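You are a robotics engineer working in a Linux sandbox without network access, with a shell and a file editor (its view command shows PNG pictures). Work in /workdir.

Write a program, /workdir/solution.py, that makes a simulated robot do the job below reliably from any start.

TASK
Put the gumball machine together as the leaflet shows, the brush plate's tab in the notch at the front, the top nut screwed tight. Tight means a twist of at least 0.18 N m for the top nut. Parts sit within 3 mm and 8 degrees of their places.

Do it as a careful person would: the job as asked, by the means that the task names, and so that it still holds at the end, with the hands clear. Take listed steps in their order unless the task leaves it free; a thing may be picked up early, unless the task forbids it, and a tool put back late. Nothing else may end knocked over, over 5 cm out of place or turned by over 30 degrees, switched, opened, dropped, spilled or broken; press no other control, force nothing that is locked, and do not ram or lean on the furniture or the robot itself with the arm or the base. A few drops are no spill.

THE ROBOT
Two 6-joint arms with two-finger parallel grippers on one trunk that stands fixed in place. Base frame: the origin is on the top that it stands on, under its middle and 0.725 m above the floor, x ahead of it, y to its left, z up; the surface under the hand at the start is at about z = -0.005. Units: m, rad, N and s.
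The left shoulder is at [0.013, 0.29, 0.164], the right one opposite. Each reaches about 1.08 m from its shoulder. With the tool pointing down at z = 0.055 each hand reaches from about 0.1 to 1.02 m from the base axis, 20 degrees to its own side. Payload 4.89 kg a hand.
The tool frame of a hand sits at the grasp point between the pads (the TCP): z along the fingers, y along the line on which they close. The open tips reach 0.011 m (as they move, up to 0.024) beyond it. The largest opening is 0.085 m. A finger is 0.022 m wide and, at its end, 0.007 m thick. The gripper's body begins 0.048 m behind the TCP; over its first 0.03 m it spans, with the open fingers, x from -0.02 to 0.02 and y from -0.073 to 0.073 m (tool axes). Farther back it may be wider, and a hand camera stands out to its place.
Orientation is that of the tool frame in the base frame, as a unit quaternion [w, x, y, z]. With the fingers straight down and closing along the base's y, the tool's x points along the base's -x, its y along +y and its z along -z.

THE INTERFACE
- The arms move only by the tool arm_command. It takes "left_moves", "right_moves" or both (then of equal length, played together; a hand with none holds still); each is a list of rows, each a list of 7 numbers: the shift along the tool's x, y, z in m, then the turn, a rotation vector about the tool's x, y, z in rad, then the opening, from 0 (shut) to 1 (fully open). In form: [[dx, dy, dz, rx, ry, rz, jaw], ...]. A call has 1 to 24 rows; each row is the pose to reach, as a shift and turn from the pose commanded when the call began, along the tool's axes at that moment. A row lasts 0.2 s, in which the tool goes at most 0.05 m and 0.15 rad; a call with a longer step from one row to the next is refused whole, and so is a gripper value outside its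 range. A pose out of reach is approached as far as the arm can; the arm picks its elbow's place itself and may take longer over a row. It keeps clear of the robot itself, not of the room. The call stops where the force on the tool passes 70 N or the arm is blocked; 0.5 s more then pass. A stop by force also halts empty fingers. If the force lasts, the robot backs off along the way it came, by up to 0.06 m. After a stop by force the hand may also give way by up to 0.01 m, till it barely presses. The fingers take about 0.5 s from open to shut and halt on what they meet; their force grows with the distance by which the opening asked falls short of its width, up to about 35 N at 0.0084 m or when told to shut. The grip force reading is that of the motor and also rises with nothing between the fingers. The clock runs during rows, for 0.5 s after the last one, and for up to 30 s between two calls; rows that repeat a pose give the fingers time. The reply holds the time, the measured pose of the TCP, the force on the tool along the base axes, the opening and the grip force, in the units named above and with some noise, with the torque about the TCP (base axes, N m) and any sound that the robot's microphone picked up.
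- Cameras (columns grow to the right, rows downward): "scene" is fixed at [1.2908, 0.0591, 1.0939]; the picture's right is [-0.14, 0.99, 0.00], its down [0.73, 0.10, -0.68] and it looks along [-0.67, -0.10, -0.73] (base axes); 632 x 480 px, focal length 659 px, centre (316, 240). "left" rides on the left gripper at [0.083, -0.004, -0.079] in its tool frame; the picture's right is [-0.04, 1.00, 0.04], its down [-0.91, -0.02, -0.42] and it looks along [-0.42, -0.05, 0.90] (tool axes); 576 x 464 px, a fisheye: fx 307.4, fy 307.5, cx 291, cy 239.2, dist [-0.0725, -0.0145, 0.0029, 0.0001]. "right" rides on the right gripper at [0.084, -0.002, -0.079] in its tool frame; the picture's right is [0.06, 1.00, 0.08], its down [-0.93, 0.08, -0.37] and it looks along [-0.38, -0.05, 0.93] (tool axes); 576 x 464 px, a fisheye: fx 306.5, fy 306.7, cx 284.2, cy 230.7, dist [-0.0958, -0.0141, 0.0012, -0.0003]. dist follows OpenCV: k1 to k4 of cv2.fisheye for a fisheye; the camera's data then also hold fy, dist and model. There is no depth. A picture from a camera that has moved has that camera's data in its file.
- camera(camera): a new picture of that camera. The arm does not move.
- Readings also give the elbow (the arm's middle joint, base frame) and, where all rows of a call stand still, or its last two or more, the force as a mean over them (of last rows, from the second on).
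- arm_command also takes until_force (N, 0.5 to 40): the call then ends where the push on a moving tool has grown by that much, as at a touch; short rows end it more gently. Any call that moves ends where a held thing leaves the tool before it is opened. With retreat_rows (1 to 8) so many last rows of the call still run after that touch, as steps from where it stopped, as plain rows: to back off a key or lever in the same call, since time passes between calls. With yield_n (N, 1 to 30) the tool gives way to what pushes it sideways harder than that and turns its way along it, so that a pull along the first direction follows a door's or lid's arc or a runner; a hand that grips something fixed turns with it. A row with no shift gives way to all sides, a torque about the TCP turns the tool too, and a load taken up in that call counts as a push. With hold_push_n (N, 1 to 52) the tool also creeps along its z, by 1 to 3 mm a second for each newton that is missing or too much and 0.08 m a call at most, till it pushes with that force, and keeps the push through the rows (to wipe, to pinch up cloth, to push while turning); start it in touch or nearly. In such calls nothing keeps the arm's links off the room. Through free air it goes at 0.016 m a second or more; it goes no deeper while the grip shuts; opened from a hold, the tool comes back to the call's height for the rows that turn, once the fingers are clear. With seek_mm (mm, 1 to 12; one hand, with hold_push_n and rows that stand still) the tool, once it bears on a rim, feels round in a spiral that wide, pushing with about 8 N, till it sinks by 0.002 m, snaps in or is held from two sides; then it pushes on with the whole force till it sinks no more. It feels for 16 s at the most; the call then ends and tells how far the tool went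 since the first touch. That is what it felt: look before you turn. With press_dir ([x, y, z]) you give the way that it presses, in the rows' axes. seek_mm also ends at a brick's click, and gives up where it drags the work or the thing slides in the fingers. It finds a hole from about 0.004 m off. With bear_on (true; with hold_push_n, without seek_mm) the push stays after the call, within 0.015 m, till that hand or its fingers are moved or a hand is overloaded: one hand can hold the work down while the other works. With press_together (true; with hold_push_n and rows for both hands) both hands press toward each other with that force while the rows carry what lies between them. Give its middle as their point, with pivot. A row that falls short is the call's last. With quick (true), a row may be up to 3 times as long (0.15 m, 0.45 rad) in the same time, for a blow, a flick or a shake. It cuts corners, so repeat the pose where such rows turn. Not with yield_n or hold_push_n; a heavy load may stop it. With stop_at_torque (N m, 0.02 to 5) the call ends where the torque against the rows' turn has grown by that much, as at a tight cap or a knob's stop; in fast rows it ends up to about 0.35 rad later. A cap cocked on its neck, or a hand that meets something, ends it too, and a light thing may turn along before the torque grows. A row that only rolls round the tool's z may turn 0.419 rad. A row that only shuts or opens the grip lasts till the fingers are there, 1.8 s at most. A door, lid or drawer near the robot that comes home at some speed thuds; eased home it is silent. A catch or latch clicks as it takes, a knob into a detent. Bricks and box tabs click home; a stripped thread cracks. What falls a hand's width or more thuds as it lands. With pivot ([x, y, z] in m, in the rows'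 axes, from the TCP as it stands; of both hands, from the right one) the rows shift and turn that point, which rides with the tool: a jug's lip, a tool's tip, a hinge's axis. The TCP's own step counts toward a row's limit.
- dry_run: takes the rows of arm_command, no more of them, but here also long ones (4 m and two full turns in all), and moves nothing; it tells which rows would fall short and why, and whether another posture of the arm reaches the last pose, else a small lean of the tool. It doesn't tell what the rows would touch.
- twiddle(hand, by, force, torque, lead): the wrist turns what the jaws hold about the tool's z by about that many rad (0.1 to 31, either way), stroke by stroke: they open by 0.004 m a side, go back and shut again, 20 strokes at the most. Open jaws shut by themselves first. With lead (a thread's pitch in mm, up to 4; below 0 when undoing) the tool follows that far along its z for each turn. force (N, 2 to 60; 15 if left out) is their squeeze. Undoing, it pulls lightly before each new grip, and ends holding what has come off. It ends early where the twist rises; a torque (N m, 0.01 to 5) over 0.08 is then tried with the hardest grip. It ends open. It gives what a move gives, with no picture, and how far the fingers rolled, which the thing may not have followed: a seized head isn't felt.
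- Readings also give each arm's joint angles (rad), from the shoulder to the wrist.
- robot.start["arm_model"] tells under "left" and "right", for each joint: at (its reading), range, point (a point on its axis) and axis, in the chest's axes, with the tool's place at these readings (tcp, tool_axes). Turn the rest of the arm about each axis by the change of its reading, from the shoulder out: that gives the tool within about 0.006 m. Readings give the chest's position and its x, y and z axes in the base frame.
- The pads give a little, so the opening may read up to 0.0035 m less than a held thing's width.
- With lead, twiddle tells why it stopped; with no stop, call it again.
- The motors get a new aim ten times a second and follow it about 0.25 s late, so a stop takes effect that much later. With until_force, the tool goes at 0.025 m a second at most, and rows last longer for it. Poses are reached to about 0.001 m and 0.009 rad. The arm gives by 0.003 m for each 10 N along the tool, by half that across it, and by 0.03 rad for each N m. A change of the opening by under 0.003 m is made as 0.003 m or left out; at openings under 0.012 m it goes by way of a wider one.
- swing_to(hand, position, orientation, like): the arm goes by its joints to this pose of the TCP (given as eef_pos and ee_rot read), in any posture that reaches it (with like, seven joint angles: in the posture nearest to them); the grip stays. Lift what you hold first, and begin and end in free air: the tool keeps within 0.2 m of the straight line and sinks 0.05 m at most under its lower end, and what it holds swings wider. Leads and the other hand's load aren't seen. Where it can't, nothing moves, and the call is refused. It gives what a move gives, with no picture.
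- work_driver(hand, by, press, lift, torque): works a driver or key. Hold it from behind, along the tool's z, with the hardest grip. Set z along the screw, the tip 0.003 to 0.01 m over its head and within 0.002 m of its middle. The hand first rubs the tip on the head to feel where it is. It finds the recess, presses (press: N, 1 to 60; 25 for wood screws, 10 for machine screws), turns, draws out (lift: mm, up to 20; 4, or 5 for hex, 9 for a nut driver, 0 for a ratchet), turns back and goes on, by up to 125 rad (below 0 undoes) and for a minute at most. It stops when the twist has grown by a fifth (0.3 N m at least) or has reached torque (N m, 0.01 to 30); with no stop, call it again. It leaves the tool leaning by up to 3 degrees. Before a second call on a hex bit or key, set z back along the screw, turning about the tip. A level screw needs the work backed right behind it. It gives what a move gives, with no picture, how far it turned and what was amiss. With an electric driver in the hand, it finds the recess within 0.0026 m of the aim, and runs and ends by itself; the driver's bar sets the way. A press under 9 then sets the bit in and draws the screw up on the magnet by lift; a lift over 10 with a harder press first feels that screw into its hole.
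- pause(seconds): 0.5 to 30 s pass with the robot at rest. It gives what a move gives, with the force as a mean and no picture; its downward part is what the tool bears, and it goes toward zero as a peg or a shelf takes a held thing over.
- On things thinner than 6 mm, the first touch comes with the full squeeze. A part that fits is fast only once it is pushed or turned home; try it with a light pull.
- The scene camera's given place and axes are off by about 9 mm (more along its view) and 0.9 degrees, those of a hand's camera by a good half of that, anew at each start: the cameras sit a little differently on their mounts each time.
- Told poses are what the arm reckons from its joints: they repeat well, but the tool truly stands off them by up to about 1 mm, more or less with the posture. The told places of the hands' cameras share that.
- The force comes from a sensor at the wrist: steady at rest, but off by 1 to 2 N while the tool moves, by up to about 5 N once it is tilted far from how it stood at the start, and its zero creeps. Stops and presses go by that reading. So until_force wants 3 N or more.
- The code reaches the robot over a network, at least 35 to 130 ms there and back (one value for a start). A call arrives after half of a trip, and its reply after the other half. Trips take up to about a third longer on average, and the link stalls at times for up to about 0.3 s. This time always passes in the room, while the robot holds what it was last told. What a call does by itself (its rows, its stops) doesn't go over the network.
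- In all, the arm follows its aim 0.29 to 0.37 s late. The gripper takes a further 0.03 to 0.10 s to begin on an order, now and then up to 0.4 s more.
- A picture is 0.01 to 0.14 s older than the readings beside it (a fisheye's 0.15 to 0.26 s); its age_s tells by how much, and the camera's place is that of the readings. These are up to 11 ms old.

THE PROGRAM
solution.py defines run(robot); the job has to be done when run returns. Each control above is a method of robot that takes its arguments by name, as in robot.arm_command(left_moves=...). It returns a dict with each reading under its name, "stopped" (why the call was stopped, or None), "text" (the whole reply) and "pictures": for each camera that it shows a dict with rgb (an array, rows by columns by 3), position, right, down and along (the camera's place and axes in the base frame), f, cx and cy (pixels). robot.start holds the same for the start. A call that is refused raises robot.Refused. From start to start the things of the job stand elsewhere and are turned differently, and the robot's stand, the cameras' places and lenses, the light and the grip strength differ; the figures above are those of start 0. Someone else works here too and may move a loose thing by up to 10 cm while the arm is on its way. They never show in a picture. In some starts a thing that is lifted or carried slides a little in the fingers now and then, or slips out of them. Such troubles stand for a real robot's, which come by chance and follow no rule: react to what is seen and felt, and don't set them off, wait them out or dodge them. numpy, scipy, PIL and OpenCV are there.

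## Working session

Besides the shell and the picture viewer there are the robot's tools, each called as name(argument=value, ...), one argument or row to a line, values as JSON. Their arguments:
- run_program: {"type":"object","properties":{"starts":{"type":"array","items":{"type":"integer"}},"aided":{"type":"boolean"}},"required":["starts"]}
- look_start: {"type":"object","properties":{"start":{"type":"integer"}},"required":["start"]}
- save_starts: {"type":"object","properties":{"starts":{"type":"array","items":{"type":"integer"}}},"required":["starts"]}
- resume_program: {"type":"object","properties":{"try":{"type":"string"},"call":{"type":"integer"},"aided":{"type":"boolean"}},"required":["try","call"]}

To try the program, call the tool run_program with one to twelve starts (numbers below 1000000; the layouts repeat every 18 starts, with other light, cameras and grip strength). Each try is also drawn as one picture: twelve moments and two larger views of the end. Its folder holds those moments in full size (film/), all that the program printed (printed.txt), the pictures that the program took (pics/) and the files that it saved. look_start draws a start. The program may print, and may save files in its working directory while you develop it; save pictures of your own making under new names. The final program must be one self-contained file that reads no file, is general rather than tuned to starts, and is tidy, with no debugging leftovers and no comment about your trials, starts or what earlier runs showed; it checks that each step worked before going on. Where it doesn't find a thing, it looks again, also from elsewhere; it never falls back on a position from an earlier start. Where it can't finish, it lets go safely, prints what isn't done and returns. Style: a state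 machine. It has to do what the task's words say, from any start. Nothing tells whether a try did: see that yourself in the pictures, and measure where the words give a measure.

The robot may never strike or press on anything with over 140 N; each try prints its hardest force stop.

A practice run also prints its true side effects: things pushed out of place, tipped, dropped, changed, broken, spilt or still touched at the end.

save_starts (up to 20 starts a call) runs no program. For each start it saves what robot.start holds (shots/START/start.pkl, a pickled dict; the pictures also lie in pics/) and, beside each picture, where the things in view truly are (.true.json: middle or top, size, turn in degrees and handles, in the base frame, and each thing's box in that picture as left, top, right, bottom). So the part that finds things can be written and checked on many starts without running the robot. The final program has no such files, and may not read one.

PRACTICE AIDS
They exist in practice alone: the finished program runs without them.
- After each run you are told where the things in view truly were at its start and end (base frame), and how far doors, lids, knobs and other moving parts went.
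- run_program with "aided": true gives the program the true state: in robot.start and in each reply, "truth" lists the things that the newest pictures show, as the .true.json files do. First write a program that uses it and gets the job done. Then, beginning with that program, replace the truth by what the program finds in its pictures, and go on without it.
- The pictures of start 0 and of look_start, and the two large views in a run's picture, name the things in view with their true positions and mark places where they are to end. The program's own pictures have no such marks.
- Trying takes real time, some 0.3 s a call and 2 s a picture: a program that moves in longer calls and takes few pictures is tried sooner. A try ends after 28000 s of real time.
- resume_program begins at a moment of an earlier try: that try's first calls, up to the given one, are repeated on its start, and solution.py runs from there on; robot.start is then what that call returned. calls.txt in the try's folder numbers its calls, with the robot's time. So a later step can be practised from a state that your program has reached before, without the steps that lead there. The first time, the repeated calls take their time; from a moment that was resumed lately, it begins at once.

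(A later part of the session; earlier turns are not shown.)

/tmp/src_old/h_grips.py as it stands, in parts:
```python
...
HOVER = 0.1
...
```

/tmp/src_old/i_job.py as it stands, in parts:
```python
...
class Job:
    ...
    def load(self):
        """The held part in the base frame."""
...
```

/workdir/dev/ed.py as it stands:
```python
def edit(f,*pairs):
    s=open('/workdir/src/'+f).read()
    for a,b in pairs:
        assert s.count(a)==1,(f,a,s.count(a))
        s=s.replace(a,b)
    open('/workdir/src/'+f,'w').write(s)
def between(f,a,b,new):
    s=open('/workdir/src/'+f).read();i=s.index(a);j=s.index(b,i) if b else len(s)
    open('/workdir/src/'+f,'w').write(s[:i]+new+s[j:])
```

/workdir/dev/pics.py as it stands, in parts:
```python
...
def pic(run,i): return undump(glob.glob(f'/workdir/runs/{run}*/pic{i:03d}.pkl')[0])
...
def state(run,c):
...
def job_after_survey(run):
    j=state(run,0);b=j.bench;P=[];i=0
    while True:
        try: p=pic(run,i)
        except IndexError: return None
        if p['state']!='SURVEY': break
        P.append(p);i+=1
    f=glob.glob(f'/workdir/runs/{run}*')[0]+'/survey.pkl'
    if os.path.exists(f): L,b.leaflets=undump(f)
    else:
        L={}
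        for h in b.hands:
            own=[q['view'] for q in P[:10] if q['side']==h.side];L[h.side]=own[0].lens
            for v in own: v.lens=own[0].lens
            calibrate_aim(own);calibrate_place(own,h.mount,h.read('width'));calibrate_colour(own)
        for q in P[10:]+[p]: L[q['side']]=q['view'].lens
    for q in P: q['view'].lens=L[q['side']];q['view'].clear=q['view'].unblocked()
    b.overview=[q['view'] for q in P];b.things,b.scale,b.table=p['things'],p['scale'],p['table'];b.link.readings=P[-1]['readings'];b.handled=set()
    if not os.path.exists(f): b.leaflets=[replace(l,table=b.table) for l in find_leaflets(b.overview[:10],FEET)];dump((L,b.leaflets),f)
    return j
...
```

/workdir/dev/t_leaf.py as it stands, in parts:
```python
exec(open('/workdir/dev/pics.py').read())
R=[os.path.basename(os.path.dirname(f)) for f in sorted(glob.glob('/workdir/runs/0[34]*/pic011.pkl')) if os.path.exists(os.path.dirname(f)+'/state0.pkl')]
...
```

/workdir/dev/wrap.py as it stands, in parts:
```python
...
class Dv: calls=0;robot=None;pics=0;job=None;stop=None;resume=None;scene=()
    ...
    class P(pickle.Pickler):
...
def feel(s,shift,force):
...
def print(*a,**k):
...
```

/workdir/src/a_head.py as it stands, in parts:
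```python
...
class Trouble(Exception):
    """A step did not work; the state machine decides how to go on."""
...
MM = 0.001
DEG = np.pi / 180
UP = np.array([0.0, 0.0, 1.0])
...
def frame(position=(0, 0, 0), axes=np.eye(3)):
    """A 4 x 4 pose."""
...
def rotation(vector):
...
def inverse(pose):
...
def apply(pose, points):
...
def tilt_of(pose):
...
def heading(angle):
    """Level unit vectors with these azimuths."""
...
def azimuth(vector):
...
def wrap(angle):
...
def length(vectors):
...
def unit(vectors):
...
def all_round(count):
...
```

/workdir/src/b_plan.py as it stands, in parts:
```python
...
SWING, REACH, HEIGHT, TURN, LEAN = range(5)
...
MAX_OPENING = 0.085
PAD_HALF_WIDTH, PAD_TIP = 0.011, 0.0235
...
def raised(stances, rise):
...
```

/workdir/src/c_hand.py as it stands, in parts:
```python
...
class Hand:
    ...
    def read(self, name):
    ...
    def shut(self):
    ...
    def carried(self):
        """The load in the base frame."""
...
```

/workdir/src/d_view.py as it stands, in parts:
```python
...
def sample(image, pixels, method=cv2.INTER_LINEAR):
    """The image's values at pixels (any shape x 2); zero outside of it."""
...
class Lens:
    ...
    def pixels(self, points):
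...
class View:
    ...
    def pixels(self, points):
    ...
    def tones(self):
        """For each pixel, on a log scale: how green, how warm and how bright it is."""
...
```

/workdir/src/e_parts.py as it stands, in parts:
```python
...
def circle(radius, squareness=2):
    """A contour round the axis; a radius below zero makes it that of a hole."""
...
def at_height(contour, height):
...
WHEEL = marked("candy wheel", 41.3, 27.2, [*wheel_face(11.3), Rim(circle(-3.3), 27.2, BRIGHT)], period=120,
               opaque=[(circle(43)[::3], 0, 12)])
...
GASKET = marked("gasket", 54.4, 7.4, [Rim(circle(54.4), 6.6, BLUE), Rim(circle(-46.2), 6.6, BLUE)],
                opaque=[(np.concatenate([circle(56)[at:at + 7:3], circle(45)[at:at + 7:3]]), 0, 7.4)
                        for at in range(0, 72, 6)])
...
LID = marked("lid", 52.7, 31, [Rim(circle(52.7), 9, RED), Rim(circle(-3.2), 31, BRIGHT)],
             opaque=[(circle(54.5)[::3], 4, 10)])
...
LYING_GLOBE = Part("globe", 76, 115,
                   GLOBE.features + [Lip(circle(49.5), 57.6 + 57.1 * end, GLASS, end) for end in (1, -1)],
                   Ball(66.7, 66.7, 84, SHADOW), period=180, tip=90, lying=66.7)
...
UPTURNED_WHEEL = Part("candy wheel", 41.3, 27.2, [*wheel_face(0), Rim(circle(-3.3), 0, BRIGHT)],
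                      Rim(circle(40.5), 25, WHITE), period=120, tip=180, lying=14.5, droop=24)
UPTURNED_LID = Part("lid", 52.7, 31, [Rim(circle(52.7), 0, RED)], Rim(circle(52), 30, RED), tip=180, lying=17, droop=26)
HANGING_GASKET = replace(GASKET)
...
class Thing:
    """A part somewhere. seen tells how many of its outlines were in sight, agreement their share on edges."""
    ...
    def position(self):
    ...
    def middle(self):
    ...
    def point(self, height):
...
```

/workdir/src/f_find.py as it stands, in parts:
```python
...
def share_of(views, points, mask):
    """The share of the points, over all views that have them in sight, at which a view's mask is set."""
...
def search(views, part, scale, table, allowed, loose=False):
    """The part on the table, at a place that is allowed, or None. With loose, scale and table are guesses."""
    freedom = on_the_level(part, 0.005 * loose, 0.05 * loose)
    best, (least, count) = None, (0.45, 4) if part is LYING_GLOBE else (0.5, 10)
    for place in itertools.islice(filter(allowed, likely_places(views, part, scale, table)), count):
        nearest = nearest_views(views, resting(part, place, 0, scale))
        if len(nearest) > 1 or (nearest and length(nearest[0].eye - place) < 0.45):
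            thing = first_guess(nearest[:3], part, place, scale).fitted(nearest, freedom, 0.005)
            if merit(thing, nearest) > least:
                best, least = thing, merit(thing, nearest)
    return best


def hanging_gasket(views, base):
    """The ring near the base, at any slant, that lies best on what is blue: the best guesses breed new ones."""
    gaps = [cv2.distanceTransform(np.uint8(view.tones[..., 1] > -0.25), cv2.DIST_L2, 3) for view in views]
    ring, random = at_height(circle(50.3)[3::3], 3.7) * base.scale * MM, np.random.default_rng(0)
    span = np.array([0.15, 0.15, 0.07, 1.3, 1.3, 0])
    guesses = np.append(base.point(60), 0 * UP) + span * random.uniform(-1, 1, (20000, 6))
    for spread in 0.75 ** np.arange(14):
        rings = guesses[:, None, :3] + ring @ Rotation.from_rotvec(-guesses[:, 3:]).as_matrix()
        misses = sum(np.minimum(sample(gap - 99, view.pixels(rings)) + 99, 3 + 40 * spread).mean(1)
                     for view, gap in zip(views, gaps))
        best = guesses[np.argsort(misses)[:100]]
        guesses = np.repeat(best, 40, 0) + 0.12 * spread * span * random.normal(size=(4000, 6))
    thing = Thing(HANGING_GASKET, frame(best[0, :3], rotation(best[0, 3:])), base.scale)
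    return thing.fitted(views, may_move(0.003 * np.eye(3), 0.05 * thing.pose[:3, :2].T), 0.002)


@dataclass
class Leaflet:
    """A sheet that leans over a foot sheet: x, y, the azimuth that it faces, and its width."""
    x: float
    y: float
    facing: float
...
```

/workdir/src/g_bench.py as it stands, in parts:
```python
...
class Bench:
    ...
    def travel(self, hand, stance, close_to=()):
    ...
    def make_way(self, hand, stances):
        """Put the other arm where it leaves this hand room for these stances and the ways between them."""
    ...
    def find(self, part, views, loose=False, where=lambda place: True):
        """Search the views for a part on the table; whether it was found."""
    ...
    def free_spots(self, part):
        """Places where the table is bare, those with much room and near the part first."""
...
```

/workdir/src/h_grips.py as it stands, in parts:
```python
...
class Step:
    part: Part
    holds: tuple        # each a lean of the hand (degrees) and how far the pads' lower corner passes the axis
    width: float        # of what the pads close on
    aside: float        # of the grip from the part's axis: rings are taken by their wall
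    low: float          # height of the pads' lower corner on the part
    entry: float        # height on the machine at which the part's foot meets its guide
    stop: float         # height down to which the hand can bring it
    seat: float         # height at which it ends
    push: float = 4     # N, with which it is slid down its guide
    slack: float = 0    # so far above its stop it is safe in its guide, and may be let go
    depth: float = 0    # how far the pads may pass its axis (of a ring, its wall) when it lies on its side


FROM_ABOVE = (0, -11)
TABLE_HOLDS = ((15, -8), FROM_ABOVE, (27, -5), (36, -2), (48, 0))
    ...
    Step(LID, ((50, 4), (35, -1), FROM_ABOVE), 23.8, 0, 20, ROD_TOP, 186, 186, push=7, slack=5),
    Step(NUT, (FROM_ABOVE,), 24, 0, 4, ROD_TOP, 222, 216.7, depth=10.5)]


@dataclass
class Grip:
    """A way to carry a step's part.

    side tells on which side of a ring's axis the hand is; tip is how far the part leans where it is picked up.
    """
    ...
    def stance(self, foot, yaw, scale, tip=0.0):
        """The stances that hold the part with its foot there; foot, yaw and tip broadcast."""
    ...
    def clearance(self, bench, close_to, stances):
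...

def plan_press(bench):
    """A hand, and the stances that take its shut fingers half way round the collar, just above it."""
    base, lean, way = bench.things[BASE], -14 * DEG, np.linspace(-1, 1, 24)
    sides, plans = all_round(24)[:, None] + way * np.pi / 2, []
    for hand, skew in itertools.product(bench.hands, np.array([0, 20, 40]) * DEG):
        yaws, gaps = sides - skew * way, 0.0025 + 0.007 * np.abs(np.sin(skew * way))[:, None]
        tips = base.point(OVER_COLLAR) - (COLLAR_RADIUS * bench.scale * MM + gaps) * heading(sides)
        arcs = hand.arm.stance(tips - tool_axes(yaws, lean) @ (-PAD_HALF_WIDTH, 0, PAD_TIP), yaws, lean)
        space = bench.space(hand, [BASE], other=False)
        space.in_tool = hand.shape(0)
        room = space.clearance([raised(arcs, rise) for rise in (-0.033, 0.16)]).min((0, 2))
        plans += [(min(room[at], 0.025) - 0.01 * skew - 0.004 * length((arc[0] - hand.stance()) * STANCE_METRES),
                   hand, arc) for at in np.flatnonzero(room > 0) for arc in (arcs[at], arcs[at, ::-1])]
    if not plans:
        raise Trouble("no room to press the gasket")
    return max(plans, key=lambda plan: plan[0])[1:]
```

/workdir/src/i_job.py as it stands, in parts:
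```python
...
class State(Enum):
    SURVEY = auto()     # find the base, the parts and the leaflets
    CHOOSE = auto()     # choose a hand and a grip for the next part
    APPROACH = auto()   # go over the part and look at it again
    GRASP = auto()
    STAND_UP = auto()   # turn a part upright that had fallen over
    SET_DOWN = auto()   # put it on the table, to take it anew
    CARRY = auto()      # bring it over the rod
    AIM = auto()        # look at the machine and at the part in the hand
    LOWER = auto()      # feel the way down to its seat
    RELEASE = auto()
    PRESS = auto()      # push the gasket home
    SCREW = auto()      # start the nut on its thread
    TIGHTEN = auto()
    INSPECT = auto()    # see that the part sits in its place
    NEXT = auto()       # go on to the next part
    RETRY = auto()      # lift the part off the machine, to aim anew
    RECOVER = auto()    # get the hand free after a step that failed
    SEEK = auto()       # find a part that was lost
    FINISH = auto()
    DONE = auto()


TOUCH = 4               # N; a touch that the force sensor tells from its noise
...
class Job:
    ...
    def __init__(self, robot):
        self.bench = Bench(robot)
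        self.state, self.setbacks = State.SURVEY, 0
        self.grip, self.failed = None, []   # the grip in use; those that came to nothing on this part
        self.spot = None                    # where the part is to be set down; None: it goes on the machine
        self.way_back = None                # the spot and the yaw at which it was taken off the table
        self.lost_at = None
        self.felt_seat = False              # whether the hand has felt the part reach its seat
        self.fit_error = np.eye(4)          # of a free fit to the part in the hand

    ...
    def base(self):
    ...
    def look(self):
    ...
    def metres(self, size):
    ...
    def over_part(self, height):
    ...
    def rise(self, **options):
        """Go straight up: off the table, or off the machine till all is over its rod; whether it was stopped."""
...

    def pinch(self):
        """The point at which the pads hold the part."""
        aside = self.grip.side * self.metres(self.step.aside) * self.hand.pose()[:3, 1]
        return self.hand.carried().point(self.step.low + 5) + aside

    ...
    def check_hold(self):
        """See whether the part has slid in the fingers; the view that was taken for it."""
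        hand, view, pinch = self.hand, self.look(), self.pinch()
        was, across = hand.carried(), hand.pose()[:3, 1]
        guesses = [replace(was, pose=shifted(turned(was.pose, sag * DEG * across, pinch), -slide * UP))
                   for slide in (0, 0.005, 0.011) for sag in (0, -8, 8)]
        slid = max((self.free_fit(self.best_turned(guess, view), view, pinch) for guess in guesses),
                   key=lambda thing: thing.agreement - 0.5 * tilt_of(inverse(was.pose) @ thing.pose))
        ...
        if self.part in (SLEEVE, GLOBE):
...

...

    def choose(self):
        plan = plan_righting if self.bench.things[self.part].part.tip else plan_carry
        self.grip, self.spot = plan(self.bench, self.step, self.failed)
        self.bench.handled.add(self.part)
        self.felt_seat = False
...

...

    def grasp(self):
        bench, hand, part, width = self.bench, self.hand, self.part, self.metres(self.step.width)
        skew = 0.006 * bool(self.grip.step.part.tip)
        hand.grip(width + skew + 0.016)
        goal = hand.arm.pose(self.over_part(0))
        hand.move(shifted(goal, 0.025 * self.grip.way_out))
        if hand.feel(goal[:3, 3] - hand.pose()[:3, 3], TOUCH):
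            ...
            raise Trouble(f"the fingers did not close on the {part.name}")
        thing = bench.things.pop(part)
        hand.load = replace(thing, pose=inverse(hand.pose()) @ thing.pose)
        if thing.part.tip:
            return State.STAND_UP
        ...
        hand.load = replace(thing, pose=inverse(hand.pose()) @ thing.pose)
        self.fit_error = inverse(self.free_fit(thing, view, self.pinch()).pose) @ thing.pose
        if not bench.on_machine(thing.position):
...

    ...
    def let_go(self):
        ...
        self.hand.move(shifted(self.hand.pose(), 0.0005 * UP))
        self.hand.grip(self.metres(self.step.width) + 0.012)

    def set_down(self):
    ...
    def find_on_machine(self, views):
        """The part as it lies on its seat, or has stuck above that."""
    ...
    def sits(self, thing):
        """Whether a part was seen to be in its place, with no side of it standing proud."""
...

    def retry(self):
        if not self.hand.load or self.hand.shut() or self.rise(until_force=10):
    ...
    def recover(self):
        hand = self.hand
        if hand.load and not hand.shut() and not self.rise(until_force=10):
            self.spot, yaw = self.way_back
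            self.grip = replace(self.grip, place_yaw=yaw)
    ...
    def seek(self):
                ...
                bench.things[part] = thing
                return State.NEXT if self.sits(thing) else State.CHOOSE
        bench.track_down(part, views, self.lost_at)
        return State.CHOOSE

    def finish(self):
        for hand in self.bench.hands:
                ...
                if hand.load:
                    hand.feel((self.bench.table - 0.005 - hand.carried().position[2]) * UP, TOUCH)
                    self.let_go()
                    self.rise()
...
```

View /tmp/v.png

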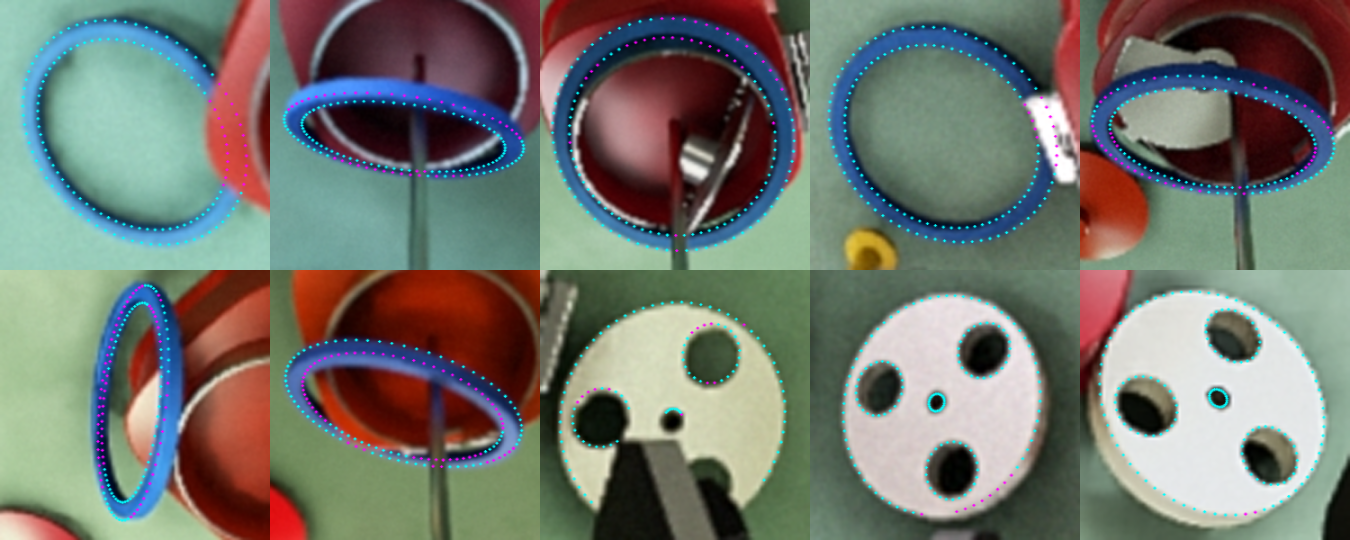

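```bash
cd /workdir && cat > /tmp/e.py <<'EOF'
exec(open('/workdir/dev/ed.py').read())
between('f_find.py','def hanging_gasket','@dataclass\nclass Leaflet','''def hanging_gasket(views, base):
    """The ring near the base, at any slant, that lies best on what is blue; the best guesses breed new ones."""
    def blue(view):
        return np.uint8(view.tones[..., 1] < -0.25)

    depths = [99 + cv2.distanceTransform(blue(view), cv2.DIST_L2, 3)
              - cv2.distanceTransform(1 - blue(view), cv2.DIST_L2, 3) for view in views]
    ring, random = at_height(circle(50.3)[3::3], 3.7) * base.scale * MM, np.random.default_rng(0)
    span = np.array([0.15, 0.15, 0.07, 1.3, 1.3, 0])
    guesses = np.append(base.point(60), 0 * UP) + span * random.uniform(-1, 1, (20000, 6))
    for spread in 0.75 ** np.arange(14):
        rings = guesses[:, None, :3] + ring @ Rotation.from_rotvec(-guesses[:, 3:]).as_matrix()
        worth = sum(np.maximum(sample(depth, view.pixels(rings)), 96 - 40 * spread).mean(1)
                    for view, depth in zip(views, depths))
        best = guesses[np.argsort(-worth)[:100]]
        guesses = np.repeat(best, 40, 0) + 0.12 * spread * span * random.normal(size=(4000, 6))
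    pose = frame(best[0, :3], rotation(best[0, 3:]))
    return Thing(HANGING_GASKET, pose, base.scale, agreement=share_of(views, apply(pose, ring), blue))


''')
edit('f_find.py',('''    best, (least, count) = None, (0.45, 4) if part is LYING_GLOBE else (0.5, 10)
''','''    best, least, count = None, 0.45 if part is LYING_GLOBE else 0.5, 4 if part.tip and part.radius > 40 else 10
'''))
edit('f_find.py',('4 if part.tip and part.radius > 40 else 10','4 if part is LYING_GLOBE or part.droop else 10'))
edit('h_grips.py',('''    entry: float        # height''','''    entry: float = 0    # height'''),('''    stop: float         # height''','''    stop: float = 0     # height'''),('''    seat: float         # height''','''    seat: float = 0     # height'''),
('''when it lies on its side
''','''when it lies on its side
    spare: float = 16   # by so much the fingers open wider than width
    slant: float = 0    # degrees by which its upper face is turned over before it is let go
'''),
('''ROD_TOP, 222, 216.7, depth=10.5)]
''','''ROD_TOP, 222, 216.7, depth=10.5)]

# Parts that lie upside down or hang askew are pinched by a wall; low counts from their upper face.
PINCHES = {
    UPTURNED_WHEEL: Step(WHEEL, ((-47, 0),), 5.6, 38.5, -5, spare=7, slant=113),
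    UPTURNED_LID: Step(LID, ((-47, 0),), 3, 51, -5, spare=12, slant=115),
    HANGING_GASKET: Step(GASKET, (FROM_ABOVE, (25, -5), (-25, -5), (45, 0), (-45, 0)), 8.2, 50.3, -6)}
'''),
('''def plan_press(bench):''','''def plan_pinch(bench, thing, failed):
    """A grip on the wall of a part that lies upside down or askew; the stances in which it takes and leaves it."""
    step, plans, mm = PINCHES[thing.part], [], bench.scale * MM
    normal = thing.pose[:3, 2] * np.sign(thing.pose[2, 2])
    face, slant = thing.middle + step.part.middle_height * mm * normal, step.slant * DEG
    spots = np.array([*itertools.islice(bench.free_spots(step.part), 24)]).reshape(-1, 1, 3)
    for hand, hold, side in itertools.product(bench.hands, step.holds, (1, -1)):
        grip = Grip(hand, step, hold, side)
        places = grip.stance(spots + max(step.part.radius * np.sin(slant), 8) * mm * UP, all_round(24), bench.scale, slant)
        place_room = grip.clearance(bench, [step.part], [places, raised(places, HOVER)])
        for out in heading(all_round(360 // (step.part.period or 15))) @ thing.pose[:3, :3].T:
            yaw = azimuth(side * out) - np.pi / 2
            grip = replace(grip, pick_yaw=yaw, tip=np.arctan2(normal @ heading(yaw), normal[2]))
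            foot = face + step.aside * mm * (out - heading(azimuth(out)))
            picks = grip.stance(foot + np.outer((0, 0.02, HOVER), grip.way_out), yaw, bench.scale, grip.tip)
            room = np.minimum(grip.clearance(bench, [step.part], picks) + 0.008, place_room)
            worth = (np.minimum(room, 0.02) + 0.2 * np.minimum(place_room, 0.04) - 1.0 * (room < 0)
                     - 0.0005 * np.arange(len(spots))[:, None] - 0.08 * out[2] ** 2
                     - 0.003 * np.abs(places[..., TURN] - picks[0, TURN])
                     - 0.01 * sum(np.exp(-4 * wrap(yaw - old.pick_yaw) ** 2) for old in failed if old.hand is hand))
            if np.any(room > 0) and -52 < picks[0, LEAN] / DEG < 60:
                plans.append((worth.max(), grip, picks, places.reshape(-1, 5)[np.argmax(worth)]))
    if not plans:
        raise Trouble(f"no hand can pinch the {step.part.name}")
    return max(plans, key=lambda plan: plan[0])[1:]


def plan_press(bench):'''))
edit('i_job.py',('''    SET_DOWN = auto()''','''    PINCH = auto()      # lift a part that lies upside down or hangs askew
    TOPPLE = auto()     # let it sink onto the table, right side up
    SET_DOWN = auto()'''),
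('''        self.lost_at = None
''','''        self.topple_at = None               # the stance in which a pinched part touches the table
        self.lost_at = None
'''),
('''    def choose(self):
''','''    def choose(self):
        if self.bench.things[self.part].part in PINCHES:
            return State.PINCH
'''),
('''    def grasp(self):
        bench, hand, part, width = self.bench, self.hand, self.part, self.metres(self.step.width)
        skew = 0.006 * bool(self.grip.step.part.tip)
        hand.grip(width + skew + 0.016)
        goal = hand.arm.pose(self.over_part(0))
''','''    def take(self, stance, skew):
        """Bring the fingers round the part and shut them; held askew, it may be wider by skew."""
        hand, part, width = self.hand, self.part, self.metres(self.grip.step.width)
        hand.grip(width + skew + self.grip.step.spare * MM)
        goal = hand.arm.pose(stance)
'''),
('''        thing = bench.things.pop(part)
        hand.load = replace(thing, pose=inverse(hand.pose()) @ thing.pose)
''','''        thing = self.bench.things.pop(part)
        hand.load = replace(thing, pose=inverse(hand.pose()) @ thing.pose)

    def grasp(self):
        bench, hand, part, thing = self.bench, self.hand, self.part, self.bench.things[self.part]
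        self.take(self.over_part(0), 0.006 * bool(self.grip.step.part.tip))
'''),
('''        self.hand.grip(self.metres(self.step.width) + 0.012)
''','''        self.hand.grip(self.metres(self.grip.step.width) + 0.75 * self.grip.step.spare * MM)

    def pinch(self):
        self.grip, picks, self.topple_at = plan_pinch(self.bench, self.bench.things[self.part], self.failed)
        self.bench.make_way(self.hand, [picks[-1], picks[0], self.topple_at])
        self.hand.grip(0.02)
        self.bench.travel(self.hand, picks[-1], [self.part])
        self.take(picks[0], 0.001)
        self.rise()
        return State.TOPPLE

    def topple(self):
        hand = self.hand
        self.bench.travel(hand, raised(self.topple_at, 0.05))
        hand.feel(-0.08 * UP, TOUCH)
        self.lost_at = np.append(hand.carried().middle[:2], self.bench.table)
        self.let_go()
        if self.grip.step.slant:
            hand.feel(-0.06 * unit(hand.pose()[:3, 2] + 0.2 * UP), 8)
        self.rise()
        hand.grip(MAX_OPENING)
        return State.SEEK
'''),
('''    def pinch(self):
        """The point at which the pads hold the part."""''','''    def grip_point(self):
        """The point at which the pads hold the part."""'''),
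('self.look(), self.pinch()','self.look(), self.grip_point()'),('view, self.pinch()).pose','view, self.grip_point()).pose'),
('''        if hand.load and not hand.shut() and not self.rise(until_force=10):
''','''        if hand.load and hand.load.part in PINCHES:
            self.put_down()
        if hand.load and not hand.shut() and not self.rise(until_force=10):
'''),
('''    def retry(self):''','''    def put_down(self):
        """Lower the load onto whatever is under it."""
        with contextlib.suppress(Trouble):
            self.hand.feel((self.bench.table - 0.005 - self.hand.carried().position[2]) * UP, TOUCH)

    def retry(self):'''),
('''                    hand.feel((self.bench.table - 0.005 - hand.carried().position[2]) * UP, TOUCH)
                    self.let_go()''','''                    self.put_down()
                    self.let_go()'''),
('''                return State.NEXT if self.sits(thing) else State.CHOOSE
''','''                return State.NEXT if self.sits(thing) else State.CHOOSE
            if part is GASKET and (thing := hanging_gasket(views, self.base)).agreement > 0.6:
                bench.things[part] = thing
                return State.PINCH
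'''))
EOF
python /tmp/e.py; cat > /tmp/t.py <<'EOF'
exec(open('/workdir/dev/pics.py').read())
def tr(p,n): return [(t['centre'],t['tilt']) for t in p['readings'].get('truth',[]) if t['name']==n]
for s,i,c,part in ((216,30,105,GASKET),(220,30,108,GASKET),(221,30,111,GASKET),(225,30,104,GASKET),(229,30,104,GASKET),(230,38,137,GASKET),(218,144,447,GASKET),(219,18,54,WHEEL),(222,18,54,WHEEL),(227,23,82,WHEEL)):
    run=f'048_start{s}';P=[pic(run,k) for k in (i-1,i)];V=[p['view'] for p in P];j=state(run,c);b=j.bench
    t=hanging_gasket(V,j.base) if part is GASKET else search(V,UPTURNED_WHEEL,b.scale,b.table,lambda p:True)
    print(s,'%.2f'%(t.agreement),t.middle,'%.0f'%(tilt_of(t.pose)/DEG),tr(P[1],part.name),'on machine %.2f'%j.find_on_machine(V).agreement,'table',b.find(part,V))
    b.things[part]=t;t0=time.time()
    try:
        g,picks,pl=plan_pinch(b,t,[]);p=apply(inverse(j.base.sized),apply(g.hand.arm.pose(picks[0]),(0,0,PAD_TIP)))*1e3
        print('   ',g.hand.side,g.hold,g.side,'tip %.0f lean %.0f'%(g.tip/DEG,picks[0,LEAN]/DEG),'r %.0f z %.0f'%(length(p[:2]),p[2]),'skew %.0f'%np.degrees(np.arcsin(t.pose[:3,2]@heading(g.pick_yaw+np.pi/2))),'room %.0f %.0f'%(g.clearance(b,[part],picks)*1e3,g.clearance(b,[part],pl[None])*1e3),pl,'%.1fs'%(time.time()-t0))
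    except Trouble as e: print('   ',e)
EOF
python /tmp/t.py
```

```text
216 0.90 [ 0.4255 -0.2256  0.0041] 8 [([0.424, -0.225, 0.006], 8)] on machine 0.23 table False
    left (0, -11) 1 tip -8 lean -8 r 149 z 7 skew 1 room 21 73 [-0.6236  0.6664  0.2608 -2.7798  0.    ] 9.5s
220 0.98 [ 0.6146 -0.2126  0.0833] 33 [([0.614, -0.213, 0.082], 35)] on machine 0.20 table False
    left (25, -5) 1 tip -31 lean -6 r 82 z 83 skew 11 room -2 51 [-0.8035  0.7223  0.2393  0.0181  0.4363] 10.0s
221 0.90 [ 0.3899 -0.165   0.0888] 13 [([0.39, -0.164, 0.085], 14)] on machine 0.85 table False
    right (45, 0) -1 tip 0 lean 45 r 46 z 103 skew 13 room 0 52 [1.0071 0.7747 0.1986 1.0873 0.7854] 9.6s
225 0.96 [ 0.4189 -0.2311  0.1003] 28 [([0.418, -0.231, 0.099], 29)] on machine 0.34 table False
    right (25, -5) -1 tip 24 lean 49 r 58 z 138 skew 13 room 11 47 [ 0.4093  0.6304  0.2393 -0.4093  0.4363] 9.3s
229 0.94 [ 0.5897 -0.1157  0.0475] 65 [([0.589, -0.116, 0.048], 65)] on machine 0.21 table False
    left (-45, 0) 1 tip 65 lean 20 r 102 z 39 skew 3 room -1 42 [-0.5049  0.6231  0.195  -2.1131 -0.7854] 10.0s
230 0.83 [ 0.354  -0.2105  0.0842] 34 [([0.353, -0.21, 0.085], 35)] on machine 0.22 table False
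    right (25, -5) -1 tip 34 lean 59 r 78 z 103 skew -4 room -5 53 [0.3962 0.6549 0.2383 0.1274 0.4363] 9.1s
218 0.83 [ 0.1448 -0.018   0.0899] 78 [([0.106, 0.007, 0.056], 112)] on machine 0.22 table False
    right (45, 0) -1 tip -78 lean -33 r 267 z 86 skew -1 room 35 47 [ 0.5802  0.3436  0.1975 -0.0566  0.7854] 9.2s
219 0.93 [ 0.4165 -0.0655  0.0127] 155 [([0.415, -0.065, 0.01], 156)] on machine 0.18 table True
    left (-47, 0) 1 tip 23 lean -24 r 165 z 36 skew 9 room 44 39 [-0.6315  0.6893  0.1357 -0.4157  1.1519] 2.0s
222 0.97 [ 0.466  -0.2103  0.007 ] 180 [([0.466, -0.211, 0.008], 180)] on machine 0.20 table True
    left (-47, 0) 1 tip 0 lean -47 r 127 z 31 skew -0 room 28 43 [-0.5416  0.6296  0.1305  0.5416  1.1519] 2.0s
227 0.90 [ 0.49   -0.1798  0.0135] 156 [([0.491, -0.179, 0.014], 156)] on machine 0.21 table True
    left (-47, 0) -1 tip 23 lean -24 r 179 z 40 skew -8 room 13 30 [-0.962   0.7962  0.1379 -0.6088  1.1519] 2.1s
```

```bash
cd /workdir && ls && ls src dev && wc -l src/*.py && cat dev/build.sh && cat dev/wrap.py
```

```text
bak
dev
pics
runs
shots
solution.py
src
start0
dev:
brief.sh
build.sh
cam0.py
dims.py
ed.py
fall.sh
harness.py
mini.py
mktruth.py
mont.py
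off.py
p_fall.py
p_over.py
pics.py
probe_around.py
seg.sh
short.sh
t_find.py
t_hold.py
t_holds.py
t_insp.py
t_leaf.py
t_none.py
t_nut.py
t_nut2.py
t_nut3.py
t_plan.py
t_plate2.py
t_press.py
t_relay.py
t_right.py
t_route.py
t_up.py
truth.json
wrap.py

src:
a_head.py
b_plan.py
c_hand.py
d_view.py
e_parts.py
f_find.py
g_bench.py
h_grips.py
i_job.py
   103 src/a_head.py
   287 src/b_plan.py
   131 src/c_hand.py
   289 src/d_view.py
   351 src/e_parts.py
   215 src/f_find.py
   280 src/g_bench.py
   245 src/h_grips.py
   535 src/i_job.py
  2436 total
#!/bin/bash
# usage: build.sh "python statements" [extra file]
cd /workdir; cat src/*.py dev/wrap.py $2 > solution.py; echo "$1" >> solution.py; python -c "import ast;ast.parse(open('solution.py').read())"


# ---- development wrapper ----
import pickle,time,os,sys,glob,traceback
np.set_printoptions(precision=4,suppress=True,linewidth=200)
class Dv: calls=0;robot=None;pics=0;job=None;stop=None;resume=None;scene=()
def _ids(): return {**{'P'+k:v for k,v in globals().items() if isinstance(v,Part)},**{'S%d'%i:s for i,s in enumerate(STEPS)},**{'T'+s.name:s for s in State},**{'C'+k:v for k,v in globals().items() if isinstance(v,type) and v.__module__==Part.__module__},'robot':Dv.robot}
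def dump(o,f):
    I={id(v):k for k,v in _ids().items() if v is not None}
    class P(pickle.Pickler):
        def persistent_id(s,x): return I.get(id(x))
    with open(f,'wb') as h: P(h).dump(o)
def undump(f):
    I=_ids()
    class U(pickle.Unpickler):
        def persistent_load(s,k): return I[k]
    return U(open(f,'rb')).load()
Lens.__getstate__=lambda s:{**{k:v for k,v in vars(s).items() if k!='all_rays'},'_shape':s.all_rays.shape}
def _set(s,d): h,w,_=d.pop('_shape');vars(s).update(d);s.all_rays=s.rays(np.stack(np.meshgrid(np.arange(w),np.arange(h)),-1))
Lens.__setstate__=_set
View.__getstate__=lambda s:{k:v for k,v in vars(s).items() if k in('rgb','lens','told','balls','solids')}
def _setv(s,d): vars(s).update(d);s.smooth=cv2.GaussianBlur(s.rgb.astype(np.float32),(0,0),0.8);s.clear=s.unblocked()
View.__setstate__=_setv
def note(tag,*a):
    if a and isinstance(a[0],Thing):
        t,w=a[:2];R=a[2][:3,:3] if len(a)>2 else np.eye(3)
        print('   ',tag,t.part.name,'pic',Dv.pics-1,'agree %.2f seen %.2f'%(t.agreement,t.seen),'shift',((t.position-w.position)@R*1e3).round(2),'turn',(rotation_vector(t.pose[:3,:3]@w.pose[:3,:3].T)@R/DEG).round(2),'at',t.position)
    else: print('   ',tag,*a)
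_call=Link.call
def call(s,control,**k):
    Dv.calls+=1;r=_call(s,control,**k)
    with open('replies.txt','a') as f: f.write(f'--- {Dv.calls} {control} { {a:b for a,b in k.items() if "moves" not in a} }\n{r.get("text")}\n')
    for l in r.get('text','').split('\n'):
        if re_sound(l): print('    !',Dv.calls,l)
    return r
def re_sound(l): return any(w in l for w in('sound','heard','click','thud','crack','left the','slip'))
Link.call=call
_look=Bench.look
def look(s,hand,close=False):
    v=_look(s,hand,close);j=Dv.job
    dump(dict(view=v,side=hand.side,tool=hand.pose(),state=j.state.name,things=s.things,built=s.built,held=hand.load,grip=j.grip and {k:v for k,v in vars(j.grip).items() if k!='hand'},scale=s.scale,table=s.table,call=Dv.calls,readings={k:v for k,v in s.link.readings.items() if k not in('pictures','arm_model')}),'pic%03d.pkl'%Dv.pics);Dv.pics+=1
    return v
Bench.look=look
_act=Job.act
def act(s):
    n=len(s.bench.built)
    rd=s.bench.link.readings;s.bench.link.readings={k:v for k,v in rd.items() if k!='pictures'}
    ov,s.bench.overview=s.bench.overview,[]
    if ov and not os.path.exists('overview.pkl'): dump(ov,'overview.pkl')
    dump((s,Dv.calls,Dv.pics),'state%d.pkl'%Dv.calls) if not os.path.exists('state%d.pkl'%Dv.calls) else None
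    s.bench.overview=ov
    print('[call %d t %.0f real %.0f] %d %s'%(Dv.calls,rd['time'],time.time()-Dv.t0,n,s.state.name),flush=True)
    if Dv.stop and (n,s.state.name)==Dv.stop and Dv.acted: return State.DONE
    Dv.acted=True
    r=_act(s)
    if s.state is State.CHOOSE and s.grip: print('    grip',s.grip.hand.side,s.grip.hold,s.grip.side,'yaws %.0f %.0f room %.0f'%(s.grip.pick_yaw/DEG,s.grip.place_yaw/DEG,s.grip.room*1e3),'' if s.spot is None else s.spot[:2,3])
    return r
Job.act=act
def run(robot):
    Dv.robot=robot;Dv.t0=time.time();Dv.acted=False
    if Dv.resume:
        Dv.job,Dv.calls,Dv.pics=undump(glob.glob('/workdir/runs/%s*/state%d.pkl'%Dv.resume)[0]);Dv.job.bench.link.readings=robot.start;Dv.job.bench.overview=undump(glob.glob('/workdir/runs/%s*/overview.pkl'%Dv.resume[0])[0])
    else: Dv.job=Job(robot)
    try: (probe if 'probe' in globals() else Job.run)(Dv.job)
    except Exception: traceback.print_exc(file=sys.stdout)
def tru(j,*names):
    r=j.bench.link.call('camera',camera='scene')
    print('    TRUE',[(t['name'],t['centre'],t['foot_top_z'],t['yaw']) for t in r.get('truth',[]) if any(n in t['name'] for n in names)])

NM={'lid':'gumball machine lid','base':'gumball machine base'}
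def vs_truth(t):
    T=[x for x in (getattr(Dv,'truth',None) or []) if x['name']==NM.get(t.part.name,t.part.name)]
    if not T: return ''
    c=apply(t.sized,np.array([{'brush plate':16.5,'base':6.3}.get(t.part.name,0),0,t.part.height/2])*MM)
    return 'true-est %s tall %+.0f'%(((np.array(T[0]['centre'])-c)*1e3).round(0),np.diff(T[0]['foot_top_z'])[0]*1e3-t.part.height*t.scale)+(' yaw %.0f'%(wrap((360/t.part.period)*((T[0]['yaw']-90)*DEG-yaw_of(t.pose)))*t.part.period/360/DEG) if t.part.period else '')
_call2=Link.call
def call2(s,control,**k):
    r=_call2(s,control,**k)
    if control=='camera': Dv.truth=r.get('truth')
    if control=='twiddle': print('    twiddle',k['torque'],r['fingers rolled'],r['stopped'])
    return r
Link.call=call2
_fit=Thing.fitted
def fitted(s,*a,**k):
    r=_fit(s,*a,**k);who=sys._getframe(1).f_code.co_name
    if who in('approach','grasp','follow_machine','check_base'): print('    fit %s pic %d agree %.2f seen %.2f shift'%(s.part.name,Dv.pics-1,r.agreement,r.seen),((r.position-s.position)*1e3).round(1),'yaw %.1f'%(wrap(yaw_of(r.pose)-yaw_of(s.pose))/DEG),vs_truth(r))
    if who=='free_fit': Dv.free=max(getattr(Dv,'free',0),r.agreement)
    return r
Thing.fitted=fitted
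_ch=Job.check_hold
def check_hold(s):
    w=s.hand.load;Dv.free=0
    try: return _ch(s)
    finally:
        t=s.hand.load;p=s.step.low+5;d=(t.point(p)-w.point(p))*1e3;a=rotation_vector(t.pose[:3,:3]@w.pose[:3,:3].T)/DEG
        print('    %s pic %d agree %.2f free %.2f slide'%('SLID' if length(d)>1.5 or length(a)>2 else 'hold',Dv.pics-1,t.agreement,Dv.free),d.round(1),'turn',a.round(1),vs_truth(s.hand.carried()))
Job.check_hold=check_hold
_feel=Hand.feel
def feel(s,shift,force):
    f=s.read('force');r=_feel(s,shift,force);j=Dv.job
    if j.state.name!='GRASP' or r: print('    feel',r,'h %.1f'%(j.height() if s.load else (apply(s.pose(),(-PAD_HALF_WIDTH,0,PAD_TIP))[2]-j.bench.table)/j.metres(1)),'df',(s.read('force')-f).round(1))
    return r
Hand.feel=feel

_follow=Hand.follow
def follow(s,path,*a):
    if s.load and sys._getframe(1).f_code.co_name!='look_past': print('    route',np.array(path)[:,:4].round(2).tolist() if a else 'planner')
    return _follow(s,path,*a)
Hand.follow=follow
_find=Bench.find
def find(s,part,views,*a,**k):
    r=_find(s,part,views,*a,**k)
    if Dv.job and Dv.job.state.name!='SURVEY': t=s.things.get(part);print('    find',part.name,'pic',Dv.pics-1,r and ('%.2f'%t.agreement,t.part.tip,t.middle,t.pose[:3,2],vs_truth(t)))
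    return r
Bench.find=find
import builtins
def print(*a,**k):
    if Dv.robot is None: return builtins.print(*a,**k)
    with open('log.txt','a') as f:
        builtins.print(*a,**k,file=f)
        e=sys.exc_info()[1]
        if e is not None and not isinstance(e,Trouble): traceback.print_exc(file=f)
_sits=Job.sits
def sits(s,t):
    r=_sits(s,t);w=s.seated(s.step);e=inverse(w.pose)@t.pose
    print('    sits',r,t.part.name,'pic %d agree %.2f seen %.1f off'%(Dv.pics-1,t.agreement,t.seen),((t.middle-w.middle)*1e3).round(1),'tilt %.1f yaw %.1f'%(tilt_of(e)/DEG,yaw_of(e)/DEG),vs_truth(w))
    return r
Job.sits=sits
```

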